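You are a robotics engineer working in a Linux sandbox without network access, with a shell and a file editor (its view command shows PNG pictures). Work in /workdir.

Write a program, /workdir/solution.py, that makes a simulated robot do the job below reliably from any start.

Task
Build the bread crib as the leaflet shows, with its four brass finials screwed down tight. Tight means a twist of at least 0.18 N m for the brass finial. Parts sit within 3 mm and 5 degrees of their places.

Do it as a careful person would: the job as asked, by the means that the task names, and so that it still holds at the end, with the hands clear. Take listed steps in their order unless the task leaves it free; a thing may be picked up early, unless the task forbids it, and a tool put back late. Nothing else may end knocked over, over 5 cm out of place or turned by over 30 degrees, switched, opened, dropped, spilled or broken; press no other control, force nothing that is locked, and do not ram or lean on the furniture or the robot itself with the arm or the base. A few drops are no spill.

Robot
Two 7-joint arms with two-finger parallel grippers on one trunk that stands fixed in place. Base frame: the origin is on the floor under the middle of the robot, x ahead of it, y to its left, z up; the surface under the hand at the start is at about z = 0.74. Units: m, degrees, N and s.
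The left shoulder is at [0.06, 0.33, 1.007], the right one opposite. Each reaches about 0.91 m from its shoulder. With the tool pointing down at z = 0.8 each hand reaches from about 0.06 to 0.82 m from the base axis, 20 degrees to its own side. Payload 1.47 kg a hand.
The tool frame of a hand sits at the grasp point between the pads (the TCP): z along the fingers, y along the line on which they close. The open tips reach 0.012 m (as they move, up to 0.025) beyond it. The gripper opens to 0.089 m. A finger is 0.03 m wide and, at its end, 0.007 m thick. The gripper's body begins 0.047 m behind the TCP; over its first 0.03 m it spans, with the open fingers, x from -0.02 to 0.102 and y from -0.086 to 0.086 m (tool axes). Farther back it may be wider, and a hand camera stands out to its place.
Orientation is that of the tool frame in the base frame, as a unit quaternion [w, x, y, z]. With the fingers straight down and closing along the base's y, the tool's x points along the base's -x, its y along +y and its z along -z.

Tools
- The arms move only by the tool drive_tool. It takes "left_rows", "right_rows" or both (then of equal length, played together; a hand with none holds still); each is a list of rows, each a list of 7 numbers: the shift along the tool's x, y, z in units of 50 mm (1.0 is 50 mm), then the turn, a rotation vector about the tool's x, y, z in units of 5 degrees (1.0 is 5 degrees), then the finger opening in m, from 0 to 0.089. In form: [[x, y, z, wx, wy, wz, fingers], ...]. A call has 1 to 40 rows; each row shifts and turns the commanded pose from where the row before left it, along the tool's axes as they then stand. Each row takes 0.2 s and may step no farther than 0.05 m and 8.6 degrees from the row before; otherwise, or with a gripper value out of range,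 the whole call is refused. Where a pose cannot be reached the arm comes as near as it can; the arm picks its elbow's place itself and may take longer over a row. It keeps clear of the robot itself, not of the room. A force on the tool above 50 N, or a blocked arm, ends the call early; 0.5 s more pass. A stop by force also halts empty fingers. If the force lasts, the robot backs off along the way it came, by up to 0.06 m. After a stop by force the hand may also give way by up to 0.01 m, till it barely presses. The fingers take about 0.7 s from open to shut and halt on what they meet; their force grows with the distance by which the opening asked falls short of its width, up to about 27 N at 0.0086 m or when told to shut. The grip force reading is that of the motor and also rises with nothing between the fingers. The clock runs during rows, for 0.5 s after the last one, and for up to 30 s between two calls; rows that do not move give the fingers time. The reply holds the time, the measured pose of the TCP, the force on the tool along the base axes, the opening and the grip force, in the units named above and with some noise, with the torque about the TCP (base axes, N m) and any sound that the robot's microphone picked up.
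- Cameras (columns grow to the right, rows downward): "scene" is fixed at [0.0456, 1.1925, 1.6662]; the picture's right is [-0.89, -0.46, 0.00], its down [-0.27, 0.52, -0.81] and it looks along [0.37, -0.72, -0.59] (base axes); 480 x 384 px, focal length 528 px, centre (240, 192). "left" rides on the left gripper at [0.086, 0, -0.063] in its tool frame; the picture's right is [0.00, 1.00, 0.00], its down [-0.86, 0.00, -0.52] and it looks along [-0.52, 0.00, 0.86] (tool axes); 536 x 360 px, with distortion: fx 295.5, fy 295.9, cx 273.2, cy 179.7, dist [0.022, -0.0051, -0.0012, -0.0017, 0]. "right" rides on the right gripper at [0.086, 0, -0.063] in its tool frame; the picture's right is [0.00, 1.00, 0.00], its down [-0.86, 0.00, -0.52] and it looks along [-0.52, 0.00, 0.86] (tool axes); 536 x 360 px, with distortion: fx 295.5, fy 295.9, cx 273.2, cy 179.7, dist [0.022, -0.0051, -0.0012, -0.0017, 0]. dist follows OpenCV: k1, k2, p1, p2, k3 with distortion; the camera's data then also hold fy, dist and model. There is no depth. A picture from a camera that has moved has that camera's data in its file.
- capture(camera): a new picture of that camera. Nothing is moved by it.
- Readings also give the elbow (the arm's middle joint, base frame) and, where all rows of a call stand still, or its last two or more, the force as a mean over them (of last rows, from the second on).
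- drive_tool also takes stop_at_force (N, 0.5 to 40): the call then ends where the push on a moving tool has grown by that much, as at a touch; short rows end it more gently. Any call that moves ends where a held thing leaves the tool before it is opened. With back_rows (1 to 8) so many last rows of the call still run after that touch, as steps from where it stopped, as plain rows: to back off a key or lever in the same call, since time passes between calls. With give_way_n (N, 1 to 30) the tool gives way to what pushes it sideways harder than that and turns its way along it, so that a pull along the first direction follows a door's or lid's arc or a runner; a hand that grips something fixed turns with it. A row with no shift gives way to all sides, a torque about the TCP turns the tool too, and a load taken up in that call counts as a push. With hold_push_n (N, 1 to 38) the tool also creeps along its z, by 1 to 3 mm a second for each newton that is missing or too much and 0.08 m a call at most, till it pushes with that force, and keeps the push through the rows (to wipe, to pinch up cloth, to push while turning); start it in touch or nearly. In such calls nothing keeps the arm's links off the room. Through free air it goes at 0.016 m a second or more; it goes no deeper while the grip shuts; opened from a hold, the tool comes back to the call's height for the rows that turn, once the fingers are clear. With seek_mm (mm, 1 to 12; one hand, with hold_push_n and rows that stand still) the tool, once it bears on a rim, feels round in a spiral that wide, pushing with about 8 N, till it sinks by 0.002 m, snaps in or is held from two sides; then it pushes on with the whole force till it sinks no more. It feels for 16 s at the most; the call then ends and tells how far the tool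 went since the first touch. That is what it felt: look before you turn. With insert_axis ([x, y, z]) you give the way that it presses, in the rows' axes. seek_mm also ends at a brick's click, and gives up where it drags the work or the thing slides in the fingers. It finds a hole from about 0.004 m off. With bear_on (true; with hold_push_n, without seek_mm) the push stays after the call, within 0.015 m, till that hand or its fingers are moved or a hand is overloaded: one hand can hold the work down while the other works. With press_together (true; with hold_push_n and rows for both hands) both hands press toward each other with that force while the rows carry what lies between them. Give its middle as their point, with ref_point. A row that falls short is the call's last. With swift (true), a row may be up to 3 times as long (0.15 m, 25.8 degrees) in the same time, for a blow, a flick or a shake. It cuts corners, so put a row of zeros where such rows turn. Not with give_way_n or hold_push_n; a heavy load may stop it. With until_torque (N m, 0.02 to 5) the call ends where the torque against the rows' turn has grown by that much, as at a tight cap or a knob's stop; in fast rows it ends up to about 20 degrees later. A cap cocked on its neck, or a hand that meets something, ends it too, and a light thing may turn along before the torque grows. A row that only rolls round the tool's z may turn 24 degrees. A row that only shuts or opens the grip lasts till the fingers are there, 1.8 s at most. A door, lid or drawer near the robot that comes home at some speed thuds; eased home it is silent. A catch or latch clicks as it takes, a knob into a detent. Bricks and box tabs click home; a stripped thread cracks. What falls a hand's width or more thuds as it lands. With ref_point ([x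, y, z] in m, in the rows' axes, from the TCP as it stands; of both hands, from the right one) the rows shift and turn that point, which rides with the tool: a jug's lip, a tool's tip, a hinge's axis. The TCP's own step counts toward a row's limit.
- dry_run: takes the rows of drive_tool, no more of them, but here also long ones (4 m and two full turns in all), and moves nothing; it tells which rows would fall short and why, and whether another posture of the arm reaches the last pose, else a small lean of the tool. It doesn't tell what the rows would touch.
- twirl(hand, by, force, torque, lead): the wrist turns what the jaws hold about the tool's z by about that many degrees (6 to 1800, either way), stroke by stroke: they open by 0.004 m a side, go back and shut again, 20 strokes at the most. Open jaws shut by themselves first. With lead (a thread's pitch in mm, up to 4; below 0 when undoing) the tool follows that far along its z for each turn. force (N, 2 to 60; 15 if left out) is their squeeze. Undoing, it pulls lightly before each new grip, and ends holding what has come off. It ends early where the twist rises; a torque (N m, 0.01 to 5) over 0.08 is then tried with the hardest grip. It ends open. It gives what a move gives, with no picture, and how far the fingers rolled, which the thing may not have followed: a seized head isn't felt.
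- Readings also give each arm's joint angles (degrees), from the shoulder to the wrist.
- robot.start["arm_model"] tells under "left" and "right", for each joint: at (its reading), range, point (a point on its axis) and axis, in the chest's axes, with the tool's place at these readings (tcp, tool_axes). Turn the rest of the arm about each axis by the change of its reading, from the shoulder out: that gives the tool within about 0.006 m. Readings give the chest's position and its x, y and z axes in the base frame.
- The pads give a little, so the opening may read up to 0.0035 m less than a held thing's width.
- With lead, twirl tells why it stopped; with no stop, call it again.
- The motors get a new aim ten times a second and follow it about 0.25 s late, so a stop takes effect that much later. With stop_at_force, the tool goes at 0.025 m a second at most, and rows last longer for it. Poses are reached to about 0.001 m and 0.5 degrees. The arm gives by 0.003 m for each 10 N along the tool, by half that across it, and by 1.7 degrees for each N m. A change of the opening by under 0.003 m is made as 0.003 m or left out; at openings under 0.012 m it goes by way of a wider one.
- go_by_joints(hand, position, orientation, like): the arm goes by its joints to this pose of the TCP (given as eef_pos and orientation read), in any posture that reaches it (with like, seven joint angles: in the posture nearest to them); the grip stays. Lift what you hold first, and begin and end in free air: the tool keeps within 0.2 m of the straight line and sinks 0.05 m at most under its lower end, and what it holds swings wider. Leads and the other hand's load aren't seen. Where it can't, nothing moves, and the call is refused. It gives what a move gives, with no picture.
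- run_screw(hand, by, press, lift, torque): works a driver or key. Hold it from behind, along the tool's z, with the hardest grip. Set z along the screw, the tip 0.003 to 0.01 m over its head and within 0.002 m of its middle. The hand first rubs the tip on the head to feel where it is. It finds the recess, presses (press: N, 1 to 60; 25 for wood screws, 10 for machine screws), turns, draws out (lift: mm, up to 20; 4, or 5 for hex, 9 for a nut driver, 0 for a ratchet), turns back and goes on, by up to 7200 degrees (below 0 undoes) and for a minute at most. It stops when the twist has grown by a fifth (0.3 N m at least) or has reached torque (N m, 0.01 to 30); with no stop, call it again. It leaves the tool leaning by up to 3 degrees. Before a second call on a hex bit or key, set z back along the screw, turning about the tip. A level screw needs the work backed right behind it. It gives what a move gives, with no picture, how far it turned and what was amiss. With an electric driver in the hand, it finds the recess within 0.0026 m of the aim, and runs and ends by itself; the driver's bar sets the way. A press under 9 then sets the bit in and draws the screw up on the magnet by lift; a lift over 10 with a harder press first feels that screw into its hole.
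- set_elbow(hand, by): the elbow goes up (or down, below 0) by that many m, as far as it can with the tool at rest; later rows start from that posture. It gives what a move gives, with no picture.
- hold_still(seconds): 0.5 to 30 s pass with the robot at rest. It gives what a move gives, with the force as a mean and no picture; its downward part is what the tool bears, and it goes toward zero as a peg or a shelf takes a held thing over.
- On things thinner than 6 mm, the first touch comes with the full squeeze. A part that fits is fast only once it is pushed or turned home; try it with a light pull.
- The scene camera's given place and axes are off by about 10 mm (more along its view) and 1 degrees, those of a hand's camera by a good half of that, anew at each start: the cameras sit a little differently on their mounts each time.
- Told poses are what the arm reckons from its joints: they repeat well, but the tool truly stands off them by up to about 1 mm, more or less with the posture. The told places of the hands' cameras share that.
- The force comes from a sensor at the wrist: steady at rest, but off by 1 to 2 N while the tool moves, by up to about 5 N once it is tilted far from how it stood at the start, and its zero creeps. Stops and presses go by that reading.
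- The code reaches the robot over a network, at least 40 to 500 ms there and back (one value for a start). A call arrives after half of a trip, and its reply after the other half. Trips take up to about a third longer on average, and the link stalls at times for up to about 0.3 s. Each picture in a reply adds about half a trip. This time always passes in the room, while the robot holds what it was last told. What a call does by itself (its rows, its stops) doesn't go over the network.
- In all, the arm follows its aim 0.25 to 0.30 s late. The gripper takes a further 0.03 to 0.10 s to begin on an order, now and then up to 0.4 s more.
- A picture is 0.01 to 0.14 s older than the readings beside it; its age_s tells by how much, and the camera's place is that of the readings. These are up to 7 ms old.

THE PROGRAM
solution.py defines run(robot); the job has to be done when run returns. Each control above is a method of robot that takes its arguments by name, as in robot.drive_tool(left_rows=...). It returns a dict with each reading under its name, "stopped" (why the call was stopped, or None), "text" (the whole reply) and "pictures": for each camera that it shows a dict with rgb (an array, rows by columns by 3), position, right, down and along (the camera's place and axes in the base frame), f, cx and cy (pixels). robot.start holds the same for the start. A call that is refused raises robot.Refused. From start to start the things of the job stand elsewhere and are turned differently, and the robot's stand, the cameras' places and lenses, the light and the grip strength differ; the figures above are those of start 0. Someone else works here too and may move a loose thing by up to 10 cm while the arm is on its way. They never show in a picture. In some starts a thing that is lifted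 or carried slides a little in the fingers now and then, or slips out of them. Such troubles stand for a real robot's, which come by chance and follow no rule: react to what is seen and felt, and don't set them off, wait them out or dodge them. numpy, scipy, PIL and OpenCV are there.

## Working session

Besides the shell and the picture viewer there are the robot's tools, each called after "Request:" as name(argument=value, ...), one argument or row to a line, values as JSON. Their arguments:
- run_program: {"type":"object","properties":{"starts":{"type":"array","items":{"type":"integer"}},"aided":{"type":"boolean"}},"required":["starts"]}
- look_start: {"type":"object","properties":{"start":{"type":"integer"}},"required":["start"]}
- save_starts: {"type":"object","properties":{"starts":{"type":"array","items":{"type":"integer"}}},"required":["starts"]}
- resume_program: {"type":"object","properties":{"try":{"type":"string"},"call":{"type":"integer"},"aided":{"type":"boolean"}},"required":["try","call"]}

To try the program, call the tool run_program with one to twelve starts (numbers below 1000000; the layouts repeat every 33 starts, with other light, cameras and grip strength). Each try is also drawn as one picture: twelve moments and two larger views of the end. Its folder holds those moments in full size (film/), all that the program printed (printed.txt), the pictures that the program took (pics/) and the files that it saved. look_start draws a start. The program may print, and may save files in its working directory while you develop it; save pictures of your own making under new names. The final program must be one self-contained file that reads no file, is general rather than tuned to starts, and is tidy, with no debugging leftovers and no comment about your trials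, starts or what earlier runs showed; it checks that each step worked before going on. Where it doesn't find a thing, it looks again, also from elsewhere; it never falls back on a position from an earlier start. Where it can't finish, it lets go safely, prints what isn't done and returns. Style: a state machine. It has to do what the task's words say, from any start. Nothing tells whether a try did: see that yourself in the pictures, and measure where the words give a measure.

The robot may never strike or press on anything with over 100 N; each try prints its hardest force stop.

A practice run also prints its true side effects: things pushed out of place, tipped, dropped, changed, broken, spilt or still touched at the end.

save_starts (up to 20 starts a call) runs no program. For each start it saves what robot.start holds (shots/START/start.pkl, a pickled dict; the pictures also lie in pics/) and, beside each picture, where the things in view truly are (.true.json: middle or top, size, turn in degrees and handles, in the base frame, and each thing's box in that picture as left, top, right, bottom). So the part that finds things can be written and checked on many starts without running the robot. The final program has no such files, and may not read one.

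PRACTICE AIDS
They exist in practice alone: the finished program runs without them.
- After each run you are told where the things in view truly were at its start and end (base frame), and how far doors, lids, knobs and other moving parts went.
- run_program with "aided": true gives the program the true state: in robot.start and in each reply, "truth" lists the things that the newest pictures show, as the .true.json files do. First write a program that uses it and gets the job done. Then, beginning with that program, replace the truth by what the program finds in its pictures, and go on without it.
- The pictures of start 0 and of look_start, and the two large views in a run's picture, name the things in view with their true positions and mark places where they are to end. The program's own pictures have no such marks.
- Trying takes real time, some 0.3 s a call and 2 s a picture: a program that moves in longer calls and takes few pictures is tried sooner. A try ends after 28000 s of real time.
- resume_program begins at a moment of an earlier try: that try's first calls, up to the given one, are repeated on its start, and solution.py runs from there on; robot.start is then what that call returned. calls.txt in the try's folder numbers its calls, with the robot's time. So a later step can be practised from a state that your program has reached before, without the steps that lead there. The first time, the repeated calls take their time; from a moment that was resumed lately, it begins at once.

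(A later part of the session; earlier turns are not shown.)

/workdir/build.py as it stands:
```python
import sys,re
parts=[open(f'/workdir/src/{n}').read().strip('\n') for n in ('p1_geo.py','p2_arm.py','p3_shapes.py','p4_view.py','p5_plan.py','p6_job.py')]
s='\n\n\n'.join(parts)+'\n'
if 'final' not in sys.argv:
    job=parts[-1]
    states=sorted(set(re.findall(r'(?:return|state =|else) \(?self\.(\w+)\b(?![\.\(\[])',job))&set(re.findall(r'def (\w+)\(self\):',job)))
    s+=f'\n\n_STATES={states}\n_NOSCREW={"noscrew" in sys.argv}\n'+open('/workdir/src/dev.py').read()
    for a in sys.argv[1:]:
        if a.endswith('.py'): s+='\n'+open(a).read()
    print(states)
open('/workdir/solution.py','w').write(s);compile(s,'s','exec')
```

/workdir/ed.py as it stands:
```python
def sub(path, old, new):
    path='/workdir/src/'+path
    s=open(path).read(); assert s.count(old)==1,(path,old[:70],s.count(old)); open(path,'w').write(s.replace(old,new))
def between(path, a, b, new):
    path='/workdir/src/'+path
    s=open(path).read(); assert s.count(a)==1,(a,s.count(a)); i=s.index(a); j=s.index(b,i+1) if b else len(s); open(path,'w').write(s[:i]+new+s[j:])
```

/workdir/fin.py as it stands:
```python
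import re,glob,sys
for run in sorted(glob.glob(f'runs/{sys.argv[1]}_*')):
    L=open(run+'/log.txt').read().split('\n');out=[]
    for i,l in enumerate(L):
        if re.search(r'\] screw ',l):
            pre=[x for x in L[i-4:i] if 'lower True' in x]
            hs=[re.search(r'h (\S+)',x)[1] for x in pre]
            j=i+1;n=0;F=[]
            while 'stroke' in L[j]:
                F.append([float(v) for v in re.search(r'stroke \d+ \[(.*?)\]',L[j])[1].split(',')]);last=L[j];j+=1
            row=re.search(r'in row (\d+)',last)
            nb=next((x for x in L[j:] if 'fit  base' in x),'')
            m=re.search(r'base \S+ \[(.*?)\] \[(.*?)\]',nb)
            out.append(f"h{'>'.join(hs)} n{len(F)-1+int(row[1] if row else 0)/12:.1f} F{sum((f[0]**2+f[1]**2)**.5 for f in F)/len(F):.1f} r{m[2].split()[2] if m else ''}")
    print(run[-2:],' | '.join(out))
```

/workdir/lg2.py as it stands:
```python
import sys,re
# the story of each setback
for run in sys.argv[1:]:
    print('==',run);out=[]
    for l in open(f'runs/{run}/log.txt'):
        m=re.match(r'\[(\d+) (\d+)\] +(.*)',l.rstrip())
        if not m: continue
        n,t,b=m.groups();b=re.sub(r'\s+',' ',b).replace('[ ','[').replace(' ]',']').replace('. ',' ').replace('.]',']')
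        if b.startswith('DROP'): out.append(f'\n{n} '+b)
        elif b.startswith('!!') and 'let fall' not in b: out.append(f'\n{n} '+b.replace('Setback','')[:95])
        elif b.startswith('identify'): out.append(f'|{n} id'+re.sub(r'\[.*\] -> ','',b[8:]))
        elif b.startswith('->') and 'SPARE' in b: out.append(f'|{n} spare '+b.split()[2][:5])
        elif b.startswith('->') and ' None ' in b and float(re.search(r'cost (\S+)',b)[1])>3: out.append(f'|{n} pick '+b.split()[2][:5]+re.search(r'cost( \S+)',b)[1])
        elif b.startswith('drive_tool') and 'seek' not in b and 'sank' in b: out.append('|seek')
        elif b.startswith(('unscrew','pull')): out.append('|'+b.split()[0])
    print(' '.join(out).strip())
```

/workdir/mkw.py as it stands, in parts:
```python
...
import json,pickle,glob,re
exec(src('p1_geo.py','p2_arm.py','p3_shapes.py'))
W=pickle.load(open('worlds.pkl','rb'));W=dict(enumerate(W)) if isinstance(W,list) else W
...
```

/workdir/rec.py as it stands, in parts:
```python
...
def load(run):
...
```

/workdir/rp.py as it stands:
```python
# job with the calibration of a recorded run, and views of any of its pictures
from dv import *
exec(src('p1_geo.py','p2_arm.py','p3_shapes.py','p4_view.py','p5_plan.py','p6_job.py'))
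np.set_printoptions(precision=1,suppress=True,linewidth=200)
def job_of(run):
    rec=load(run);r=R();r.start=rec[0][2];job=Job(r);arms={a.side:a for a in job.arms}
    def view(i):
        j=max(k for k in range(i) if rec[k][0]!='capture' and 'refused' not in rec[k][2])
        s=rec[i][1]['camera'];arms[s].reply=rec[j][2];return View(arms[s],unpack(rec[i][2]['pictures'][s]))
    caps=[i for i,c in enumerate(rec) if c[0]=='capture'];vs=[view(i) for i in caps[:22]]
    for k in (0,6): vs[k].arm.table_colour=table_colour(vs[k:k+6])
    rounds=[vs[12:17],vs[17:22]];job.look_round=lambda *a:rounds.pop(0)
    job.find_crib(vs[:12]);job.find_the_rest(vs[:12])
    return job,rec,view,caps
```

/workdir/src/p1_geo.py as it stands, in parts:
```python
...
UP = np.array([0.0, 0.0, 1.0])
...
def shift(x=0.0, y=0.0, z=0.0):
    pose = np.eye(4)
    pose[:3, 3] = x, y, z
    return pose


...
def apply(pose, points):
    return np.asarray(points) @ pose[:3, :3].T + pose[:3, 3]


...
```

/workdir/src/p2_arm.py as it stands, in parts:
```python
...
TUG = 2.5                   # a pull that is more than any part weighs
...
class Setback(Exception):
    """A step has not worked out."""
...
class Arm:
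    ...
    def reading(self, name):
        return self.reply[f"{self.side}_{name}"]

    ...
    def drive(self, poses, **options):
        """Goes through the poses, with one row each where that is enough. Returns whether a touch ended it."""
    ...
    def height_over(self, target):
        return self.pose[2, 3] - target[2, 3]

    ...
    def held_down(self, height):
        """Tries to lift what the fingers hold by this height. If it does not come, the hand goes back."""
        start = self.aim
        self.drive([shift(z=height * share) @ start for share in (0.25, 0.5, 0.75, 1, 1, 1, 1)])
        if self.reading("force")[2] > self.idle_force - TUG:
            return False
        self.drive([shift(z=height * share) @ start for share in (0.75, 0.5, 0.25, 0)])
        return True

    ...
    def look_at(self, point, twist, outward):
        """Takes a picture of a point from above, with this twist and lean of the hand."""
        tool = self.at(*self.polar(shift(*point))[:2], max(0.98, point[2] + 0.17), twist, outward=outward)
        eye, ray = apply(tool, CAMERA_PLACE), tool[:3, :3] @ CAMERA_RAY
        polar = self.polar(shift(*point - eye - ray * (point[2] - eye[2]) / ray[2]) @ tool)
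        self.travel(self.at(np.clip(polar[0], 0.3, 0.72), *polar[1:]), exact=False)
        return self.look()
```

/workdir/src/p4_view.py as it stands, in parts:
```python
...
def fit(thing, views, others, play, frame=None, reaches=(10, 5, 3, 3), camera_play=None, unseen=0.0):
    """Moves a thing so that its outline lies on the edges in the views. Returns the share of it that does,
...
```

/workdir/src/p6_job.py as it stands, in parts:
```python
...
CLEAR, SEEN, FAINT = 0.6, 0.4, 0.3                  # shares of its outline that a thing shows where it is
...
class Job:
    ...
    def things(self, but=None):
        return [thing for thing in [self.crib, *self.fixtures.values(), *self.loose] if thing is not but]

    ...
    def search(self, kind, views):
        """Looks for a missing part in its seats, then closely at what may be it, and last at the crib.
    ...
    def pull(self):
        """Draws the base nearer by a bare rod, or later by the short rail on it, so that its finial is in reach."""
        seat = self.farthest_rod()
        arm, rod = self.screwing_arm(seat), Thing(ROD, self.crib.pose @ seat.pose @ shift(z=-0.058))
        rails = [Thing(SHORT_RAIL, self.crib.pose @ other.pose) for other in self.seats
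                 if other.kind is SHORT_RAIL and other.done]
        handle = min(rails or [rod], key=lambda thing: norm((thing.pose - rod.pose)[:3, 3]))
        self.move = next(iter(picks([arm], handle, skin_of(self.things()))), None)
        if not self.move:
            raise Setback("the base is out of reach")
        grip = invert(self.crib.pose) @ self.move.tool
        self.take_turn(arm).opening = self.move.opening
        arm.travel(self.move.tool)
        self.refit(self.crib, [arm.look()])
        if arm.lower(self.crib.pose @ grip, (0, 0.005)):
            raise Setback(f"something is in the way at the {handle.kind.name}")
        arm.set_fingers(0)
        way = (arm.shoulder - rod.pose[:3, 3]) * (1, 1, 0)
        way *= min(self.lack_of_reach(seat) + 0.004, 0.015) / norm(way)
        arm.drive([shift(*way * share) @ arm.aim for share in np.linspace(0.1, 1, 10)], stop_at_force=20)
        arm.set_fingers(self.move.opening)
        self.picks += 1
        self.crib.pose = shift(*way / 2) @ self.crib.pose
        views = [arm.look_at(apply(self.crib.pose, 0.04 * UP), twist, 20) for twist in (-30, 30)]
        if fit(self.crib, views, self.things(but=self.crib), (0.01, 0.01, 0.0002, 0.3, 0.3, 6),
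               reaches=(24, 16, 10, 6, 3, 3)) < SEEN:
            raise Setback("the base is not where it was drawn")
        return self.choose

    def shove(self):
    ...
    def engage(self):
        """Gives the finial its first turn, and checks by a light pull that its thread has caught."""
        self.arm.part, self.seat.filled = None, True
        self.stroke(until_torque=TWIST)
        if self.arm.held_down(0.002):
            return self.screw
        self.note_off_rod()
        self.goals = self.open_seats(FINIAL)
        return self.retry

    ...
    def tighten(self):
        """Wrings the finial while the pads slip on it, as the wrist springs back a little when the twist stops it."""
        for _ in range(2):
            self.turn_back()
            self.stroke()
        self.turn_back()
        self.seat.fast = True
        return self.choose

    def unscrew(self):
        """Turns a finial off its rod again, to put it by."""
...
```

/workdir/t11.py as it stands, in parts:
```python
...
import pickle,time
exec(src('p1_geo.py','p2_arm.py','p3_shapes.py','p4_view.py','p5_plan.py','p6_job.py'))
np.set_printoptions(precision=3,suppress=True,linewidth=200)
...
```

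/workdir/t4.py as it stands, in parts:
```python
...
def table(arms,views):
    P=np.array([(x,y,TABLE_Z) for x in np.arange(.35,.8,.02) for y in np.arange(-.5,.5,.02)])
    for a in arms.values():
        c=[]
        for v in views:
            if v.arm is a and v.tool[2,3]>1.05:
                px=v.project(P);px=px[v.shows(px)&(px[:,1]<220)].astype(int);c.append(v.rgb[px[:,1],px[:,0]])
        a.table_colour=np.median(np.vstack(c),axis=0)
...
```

```bash
cd /workdir; python - <<'E'
import re,glob,numpy as np
v=[];w=[]
for run in sorted(glob.glob(f'runs/03[1-9]_*')):
    try: L=open(run+'/log.txt').read().split('\n')
    except: continue
    for i,l in enumerate(L):
        if ' tug ' in l and 'tug' not in L[i-1]:
            m=re.search(r'idle (\S+) before (\S+) now \[(.*?)\] z (\S+)',l)
            if 'stroke' in L[i-1]:
                z0=float(re.search(r'\] (0\.\d+)',L[i-1])[1])*1000
                v.append((round(float(m[3].split(',')[2])-float(m[1]),1),round(float(m[4])-z0,1)))
            else: w.append((run[5:],round(float(m[3].split(',')[2])-float(m[1]),1)))
print(sorted(v)); print(w)
E
grep -B12 "!! align" runs/039_start254/log.txt | head -14 | cut -c1-150;  grep -B14 "!! align" runs/039_start241/log.txt | tail -15 | cut -c1-150; grep -h "heard" runs/039_*/log.txt | cut -c1-140 | head -20; python fin.py 039
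```

```text
[(-7.3, 0.4), (-6.9, 0.2), (-6.9, 0.4), (-6.8, 0.3), (-6.8, 0.5), (-6.7, 0.5), (-6.7, 0.5), (-6.6, -0.0), (-6.6, 0.2), (-6.6, 0.3), (-6.5, 0.4), (-6.5, 0.4), (-6.5, 0.6), (-6.5, 0.6), (-6.4, 0.2), (-6.4, 0.2), (-6.4, 0.3), (-6.4, 0.7), (-6.3, 0.3), (-6.3, 0.5), (-6.2, 0.0), (-6.2, 0.4), (-6.2, 0.4), (-6.2, 0.5), (-6.2, 0.5), (-6.1, 0.5), (-6.1, 0.5), (-6.1, 0.7), (-5.8, 0.5), (-5.8, 0.6), (-5.8, 0.6), (-5.6, 0.2), (-5.6, 0.4), (-5.4, 0.8), (-5.4, 1.4), (-5.3, 0.5), (-5.1, 0.0), (-5.1, 0.0), (-5.0, 1.0), (-4.9, 0.0), (-4.9, -0.0), (-4.9, 0.9), (-4.9, 1.1), (-4.8, 0.2), (-4.8, 1.0), (-4.5, 0.1), (-4.4, 0.8), (-4.3, 0.0), (-4.3, 0.6), (-4.0, -0.0), (-4.0, 0.1), (-4.0, 1.0), (-3.9, 0.0), (-3.9, 0.6), (-3.7, 0.3), (-3.3, 0.0), (-3.1, 0.7), (-2.9, 0.1), (-2.4, 0.1), (-2.1, 0.0), (-2.1, 0.0), (-1.6, 0.1), (-0.3, 1.1), (-0.1, 1.8), (-0.1, 2.0), (0.1, 2.0), (0.3, 1.8), (0.4, 0.1), (0.4, 1.9)]
[('031_start73', -0.4), ('031_start73', -0.2), ('031_start73', -1.0), ('031_start73', -0.6), ('031_start73', 0.0), ('031_start73', -0.3), ('031_start73', -0.6), ('031_start75', -0.4), ('031_start75', -3.9), ('031_start75', -3.4), ('032_start110', -0.3), ('032_start83', -0.2), ('032_start84', -0.5), ('032_start92', -0.1), ('032_start92', -0.1), ('032_start92', -0.2), ('033_start120', -0.3), ('033_start120', -0.6), ('033_start127', -0.3), ('033_start127', -0.2), ('033_start84', -0.1), ('033_start92', -0.1), ('034_start146', -0.1), ('034_start146', -0.1)]
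[393 1086]     stroke 12 [1.2, -1.7, -1.3] [-0.05, 0.12, -0.02] 0.8932 
[397 1096]     stroke 12 [0.3, 1.7, -3.5] [0.01, -0.05, -0.02] 0.8935 
[401 1104]     stroke 12 [-0.7, 0.3, -1.0] [-0.01, -0.07, -0.2] 0.8939 stopped in row 9 (
[401 1104] tighten right w 0.0255
[411 1126]     -> left finial cost 0.5 open 0.046 [ 513. -102.  770.] [13.2  0.   0. ] None cpu 3
[415 1146]     fit  finial 0.84 [ 0.  1. -0.] [-0. -0.  0.]
[416 1154]     lower False h -1.3 e [ 0.8  0.3 -1.3] [0.2 0.2 0.2] F [-0.5, 0.0, -0.3] J [10, 19]
[418 1156]     fit held finial 0.39 [ 0.8 -0.1  0. ] [ 0.  0. -0.]
[418 1156] carry left w 0.0255
[419 1162]     -> left finial cost 1.7 open 0.046 [593. 144. 893.] [141.3  -0.1  -0.1] crib cpu 0
[420 1162]     fit held finial 0.62 [-0.  -0.2 -0.4] [-0.   0.1 -0. ]
[420 1162]     fit  base 0.08 [-0.9 -1.   0. ] [-0.   0.   0.4]
[420 1162] !! align Setback('the base is not where it was')
--
[477 1429]     stroke 12 [-0.9, 2.8, 0.6] [0.05, -0.01, 0.04] 0.896 
[481 1439]     stroke 12 [-0.1, 2.4, -0.4] [0.03, -0.07, 0.01] 0.8947 
[485 1448]     stroke 12 [0.3, 2.3, -0.2] [0.08, -0.01, 0.01] 0.8938 
[489 1456]     stroke 12 [0.1, 2.3, -0.1] [0.06, -0.06, 0.04] 0.8928 
[493 1465]     stroke 12 [0.3, -0.6, -0.4] [-0.02, -0.01, 0.02] 0.8924 stopped in row 10 
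[493 1465] tighten left w 0.0255
[503 1487]     -> right finial cost 0.5 open 0.046 [ 659. -190.  770.] [-11.  -0.  -0.] None cpu 2
[507 1501]     fit  finial 0.88 [-0.3  0.2 -0. ] [ 0.  -0.  -0.3]
[508 1510]     lower False h 0.5 e [-0.4 -0.2  0.5] [-0.2 -0.   0.3] F [-0.1, -0.3, 0.1] J [0, 11]
[510 1511]     fit held finial 0.67 [ 0.2  0.3 -0. ] [ 0.  -0.1 -0. ]
[510 1511] carry right w 0.0255
[511 1519]     -> right finial cost 1.6 open 0.046 [613.  91. 894.] [137.1  -0.   -0.1] crib cpu 0
[512 1519]     fit held finial 0.34 [ 0.  -0.2  1.4] [ 0. -0.  0.]
[512 1519]     fit  base 0.05 [ 4.1 -2.8 -0. ] [-0.   0.   2.8]
[512 1519] !! align Setback('the base is not where it was')
[305 828]     drive_tool stopped in row 8 (left hand): the held thing left the tool; the commanded pose is now the measured one ['heard: thu
39 h n6.8 F2.6 r-0.2 | h n6.8 F1.0 r0.1 | h n6.8 F0.5 r-0.6 | h n6.8 F1.3 r-5.1 | h n0.2 F0.6 r-0.7
41 h n6.8 F0.8 r-0.3 | h n6.8 F2.0 r2.8 | h n6.8 F1.6 r-0.1 | h n6.8 F2.1 r-0.
42 h n6.8 F2.3 r0. | h n6.8 F3.2 r-0.5 | h n6.8 F1.6 r-0.2 | h n6.8 F2.9 r-0.2
48 h n6.8 F2.3 r-0.3 | h n6.8 F1.8 r-0.4 | h n6.8 F1.3 r-0.2 | h n6.8 F2.2 r-0.5
49 h n6.8 F1.9 r-0.4 | h n6.8 F1.6 r-0.8 | h n6.8 F3.6 r-0.4 | h n6.8 F2.2 r0.2
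52 h n6.8 F0.9 r-0.3 | h n6.8 F2.0 r-0.1 | h n6.8 F3.8 r-0.1 | h n6.8 F0.9 r-0.2
54 h n6.8 F2.3 r-0.2 | h n6.8 F1.6 r0.4 | h n6.8 F3.0 r0.1 | h n6.8 F1.5 r-0.1
55 h n6.8 F2.9 r-0.4 | h n6.8 F0.9 r-0.5 | h n6.8 F1.2 r-0.2 | h n6.8 F1.3 r-0.7
56 h n6.8 F0.7 r0. | h n6.8 F1.1 r-1.3 | h n6.8 F0.9 r0. | h n6.8 F2.2 r0.2
57 h n6.8 F1.4 r-0.3 | h n6.8 F0.8 r-0.6 | h n6.8 F2.9 r-0.5 | h n6.8 F0.9 r0.1
59 h n6.8 F2.8 r-0.3 | h n6.8 F3.5 r-1.1 | h n6.8 F2.3 r-0.8 | h n6.8 F1.3 r-0.8
63 h n6.8 F1.5 r2.2 | h n6.8 F1.1 r-0.3 | h n6.8 F3.2 r-0.5 | h n6.8 F1.2 r-0.2
```

```bash
cd /workdir; python - <<'E'
from rp import *
for run,a,b in (('039_start241',493,504),('039_start254',401,412),('039_start239',747,753)):
    rec=load(run); print(run)
    for i in range(a,b):
        n,args,r=rec[i]
        s='left' if 'left_rows' in args else 'right'
        print(i,len(args.get(s+'_rows',[])),round(r['t'],1),np.round(np.array(r[s+'_eef_pos'])*1000,1),r[s+'_force'],r[s+'_torque'],r[s+'_grip_width'],r[s+'_grasp_force'])
E
for s in 241 254; do grep -o "^\[[0-9 ]*\] *\[('base'[^)]*)" runs/039_start$s/log.txt; done; grep -A12 "!! align" runs/039_start254/log.txt | grep "fit  base" | head -3
```

```text
039_start241
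493 12 1464.9 [398.5 179.  892.4] [0.3, -0.6, -0.4] [-0.02, -0.01, 0.02] 0.0255 23.7
494 1 1466.1 [398.4 179.  892.4] [0.0, -0.2, -0.3] [0.02, 0.0, 0.01] 0.0347 0.0
495 10 1468.9 [397.4 179.5 893.8] [-0.2, -0.5, 0.2] [0.06, -0.02, 0.01] 0.0347 0.0
496 1 1470.4 [398.3 180.2 893.7] [-0.8, -0.2, -0.5] [0.09, -0.07, 0.03] 0.0255 24.3
497 12 1473.6 [397.7 180.  893.2] [-1.3, 0.6, 0.1] [-0.01, -0.04, 0.13] 0.0255 24.1
498 1 1474.8 [397.9 179.8 893.5] [-0.1, -0.2, 0.0] [0.02, -0.02, 0.01] 0.0347 0.1
499 13 1478.1 [398.1 179.9 893.6] [0.0, -0.4, -0.1] [0.04, -0.01, 0.01] 0.0347 0.1
500 1 1479.4 [398.3 180.  893.7] [0.6, -0.1, -0.1] [0.09, -0.04, 0.0] 0.0255 24.0
501 12 1482.5 [397.4 180.2 893. ] [-1.5, 2.0, 0.3] [0.07, -0.04, 0.11] 0.0255 23.2
502 1 1483.7 [397.8 179.8 893.3] [0.1, -0.1, 0.1] [0.0, 0.01, 0.01] 0.0347 0.1
503 13 1487.1 [398.4 179.8 893.7] [-0.4, -0.1, 0.0] [0.01, -0.07, 0.01] 0.0347 0.1
039_start254
401 12 1104.3 [362.  149.4 893.9] [-0.7, 0.3, -1.0] [-0.01, -0.07, -0.2] 0.0255 24.1
402 1 1105.4 [362.  149.4 893.9] [-0.4, 0.1, -1.4] [0.0, -0.06, 0.01] 0.035 0.1
403 10 1108.1 [361.8 148.5 893.7] [-0.2, -0.2, -1.5] [0.05, -0.02, 0.0] 0.035 0.0
404 1 1109.2 [360.7 148.1 894. ] [-1.0, 1.1, -1.6] [0.02, -0.02, 0.12] 0.0255 25.2
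405 12 1112.4 [361.4 148.4 893.5] [-0.7, 0.2, -1.3] [0.07, -0.04, 0.13] 0.0255 25.0
406 1 1113.5 [361.4 148.4 893.6] [-0.2, -0.2, -1.5] [0.06, -0.04, 0.0] 0.035 0.0
407 13 1116.8 [361.7 149.  894.2] [-0.2, -0.2, -1.5] [0.04, -0.04, 0.0] 0.035 0.2
408 1 1117.9 [360.9 148.6 893.5] [-0.2, 0.7, -1.2] [0.02, -0.03, 0.11] 0.0255 24.9
409 12 1121.0 [361.2 148.4 893.8] [-0.8, 1.4, -1.5] [-0.08, -0.02, 0.15] 0.0255 25.3
410 1 1122.1 [361.2 148.4 893.8] [-0.2, 0.5, -1.5] [-0.05, -0.03, 0.01] 0.035 0.0
411 13 1125.5 [360.8 148.8 894.4] [0.2, 0.3, -1.3] [-0.02, 0.02, 0.01] 0.035 0.0
039_start239
747 12 2122.7 [659.5 217.1 894.6] [-0.4, -1.1, 1.1] [0.03, -0.13, -0.11] 0.0256 27.2
748 1 2123.9 [659.5 217.1 894.6] [-0.8, -0.3, 1.1] [0.02, -0.1, -0.02] 0.0347 0.1
749 10 2126.7 [657.5 214.9 894.3] [-0.6, 0.3, 1.1] [-0.06, -0.07, -0.02] 0.0347 0.0
750 1 2127.8 [658.9 217.5 895.1] [2.0, 2.4, 1.8] [0.01, -0.03, -0.04] 0.0256 27.8
751 12 2131.5 [658.3 215.  894.6] [0.5, 0.5, 1.1] [0.0, -0.08, -0.01] 0.0 22.8
752 1 2132.5 [658.3 215.  894.6] [0.0, 0.4, 1.1] [0.01, -0.06, -0.02] 0.0 22.4
[52 118]      [('base', 532, 130, 0)
[242 683]      [('base', 533, 130, 0)
[449 1324]      [('base', 512, 135, 0)
[555 1630]      [('base', 509, 141, 0)
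[50 115]      [('base', 482, 149, 0)
[237 642]      [('base', 482, 148, 0)
[465 1267]      [('base', 477, 159, 0)
[557 1524]      [('base', 498, 146, 0)
[451 1233]     fit  base 0.83 [ 0.3 14.2  0. ] [-0.   0.   5.4]
[522 1429]     fit  base 0.04 [-2.   0.5  0. ] [-0.   0.   0.2]
[546 1485]     fit  base 0.79 [-2.1  1.6 -0.4] [-0.1  0.1 -0. ]
```

```bash
cd /workdir; python lg2.py 039_start242 039_start239 039_start259 | grep -A0 "approach\|grasp" | cut -c1-260
python - <<'E'
from ed import *
sub('p2_arm.py','''        start = self.aim
        self.drive([shift(z=height * share) @ start for share in (0.25, 0.5, 0.75, 1, 1, 1, 1)])
        if self.reading("force")[2] > self.idle_force - TUG:
''','''        start, before = self.aim, self.pose
        self.drive([shift(z=height * share) @ start for share in (0.25, 0.5, 0.75, 1, 1, 1, 1)])
        if self.height_over(before) > height / 3 and self.reading("force")[2] > self.idle_force - TUG:
''')
sub('p6_job.py','held_down(0.002)','held_down(0.003)')
sub('p6_job.py','''        views = [arm.look_at(apply(self.crib.pose, 0.04 * UP), twist, 20) for twist in (-30, 30)]
        if fit(self.crib, views, self.things(but=self.crib), (0.01, 0.01, 0.0002, 0.3, 0.3, 6),
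               reaches=(24, 16, 10, 6, 3, 3)) < SEEN:
            raise Setback("the base is not where it was drawn")
        return self.choose
''','''        return self.follow

    def follow(self):
        """Finds the base again after it may have slid on the table. If two looks do not, a survey will."""
        views = [self.arm.look_at(apply(self.crib.pose, 0.04 * UP), twist, 20) for twist in (30, -30)]
        self.surveyed = fit(self.crib, views, self.things(but=self.crib), (0.01, 0.01, 0.0002, 0.3, 0.3, 6),
                            reaches=(24, 16, 10, 6, 3, 3)) > SEEN
        return self.choose
''')
sub('p6_job.py','''        self.seat.fast = True
        return self.choose

    def unscrew''','''        self.seat.fast = True
        return self.follow

    def unscrew''')
E
sed -n '/^def fit/,/^def [a-eg-z]/p' src/p4_view.py
```

```text
381 !! approach ('something is in the way at the long rail') |418 id long rail 1.04 [620.8 477.7 748.6] lean 0 yaw 163 |418 id long rail 0.49 [571.1 493.1 748.5] lean 0 yaw 163 |434 pick long 6.1 |467 pick short 3.7 |648 spare finia 
--
487 !! grasp ('the fingers did not close on the finial') |526 id finial 0.90 [603.4 11.3 754] lean 0 yaw 17 |526 id finial 0.23 [564.7 344.4 752.8] lean 90 yaw 135 
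--
571 !! grasp ('the fingers did not close on the finial') |609 id finial 1.03 [403.9 -71.5 754] lean 0 yaw -128 |609 id finial 0.26 [262.8 617.1 747.5] lean 180 yaw 160
def fit(thing, views, others, play, frame=None, reaches=(10, 5, 3, 3), camera_play=None, unseen=0.0):
    """Moves a thing so that its outline lies on the edges in the views. Returns the share of it that does,
    in the direction in which the least of it does; a direction in which the views show none counts as unseen.

    The play says how far the thing may be off, as six small changes of the frame. With a camera play, the
    cameras' places on the hands are corrected too.
    """
    frame = shift(*thing.pose[:3, 3]) if frame is None else frame
    start = invert(frame) @ thing.pose
    arms = list(dict.fromkeys(view.arm for view in views)) if camera_play else []
    stiffness = np.diag(np.concatenate([play, *len(arms) * [camera_play]]) ** -2.0)
    change = np.concatenate([np.zeros(6), *(arm.camera_error for arm in arms)])
    for reach in reaches:
        rows, gaps = [], []
        for view in views:
            points, pulls, gap = view.edges(thing, others, reach)
            rows.append(np.hstack([leverage(frame @ nudge(change[:6]), points, pulls)]
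                                  + [leverage(view.camera, points, -pulls) * (arm is view.arm) for arm in arms]))
            gaps.append(gap)
        rows, gaps, step = np.vstack(rows), np.nan_to_num(np.concatenate(gaps), nan=1e3), np.zeros_like(change)
        for scale in np.geomspace(reach / 2, reach / 5, 6):
            weighted = rows.T / (1 + ((gaps - rows @ step) / scale) ** 2) ** 2 / (2 * scale) ** 2
            step = np.linalg.solve(weighted @ rows + stiffness, weighted @ gaps - stiffness @ change)
        change = change + step
        thing.pose = frame @ nudge(change[:6]) @ start
        for arm, error in zip(arms, change[6:].reshape(-1, 6)):
            arm.camera_error = error
    ways = rows[:, :2] / norm(rows[:, :3])[:, None]
    met = ways[np.abs(gaps - rows @ step) < 1.3]
    shares = np.linalg.solve(ways.T @ ways + np.eye(2), met.T @ met + unseen * np.eye(2))
    return float(np.linalg.eigvals(shares).real.min())


# ---------------------------------------------------------------- searching the table

CELL = 0.003
MAP_CORNER, MAP_SHAPE, MAP_TOP = np.array([0.14, -0.78, TABLE_Z + CELL]), (300, 520), TABLE_Z + 0.158
AXES = np.array([(turn(z=yaw) @ turn(y=-rise))[:3, 0] for rise in range(0, 91, 6)
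                 for yaw in np.arange(0, 360 if rise else 180, 5 / max(np.cos(np.radians(rise)), 0.01))])
ON_TABLE = (0.006, 0.006, 0.0002, 0.2, 0.2, 6.0)
LEVEL = (0.006, 0.006, 0.006, 0.2, 0.2, 12.0)
ANYHOW = (0.006, 0.006, 0.006, 12.0, 12.0, 12.0)


def table_colour(views):
```

```bash
cd /workdir; python build.py
```

```text
['align', 'approach', 'begin', 'carry', 'choose', 'engage', 'finish', 'follow', 'grasp', 'insert', 'inspect', 'make_room', 'press', 'pull', 'recover', 'regrip', 'release', 'retry', 'screw', 'shove', 'survey', 'tighten', 'undo', 'unscrew']
```

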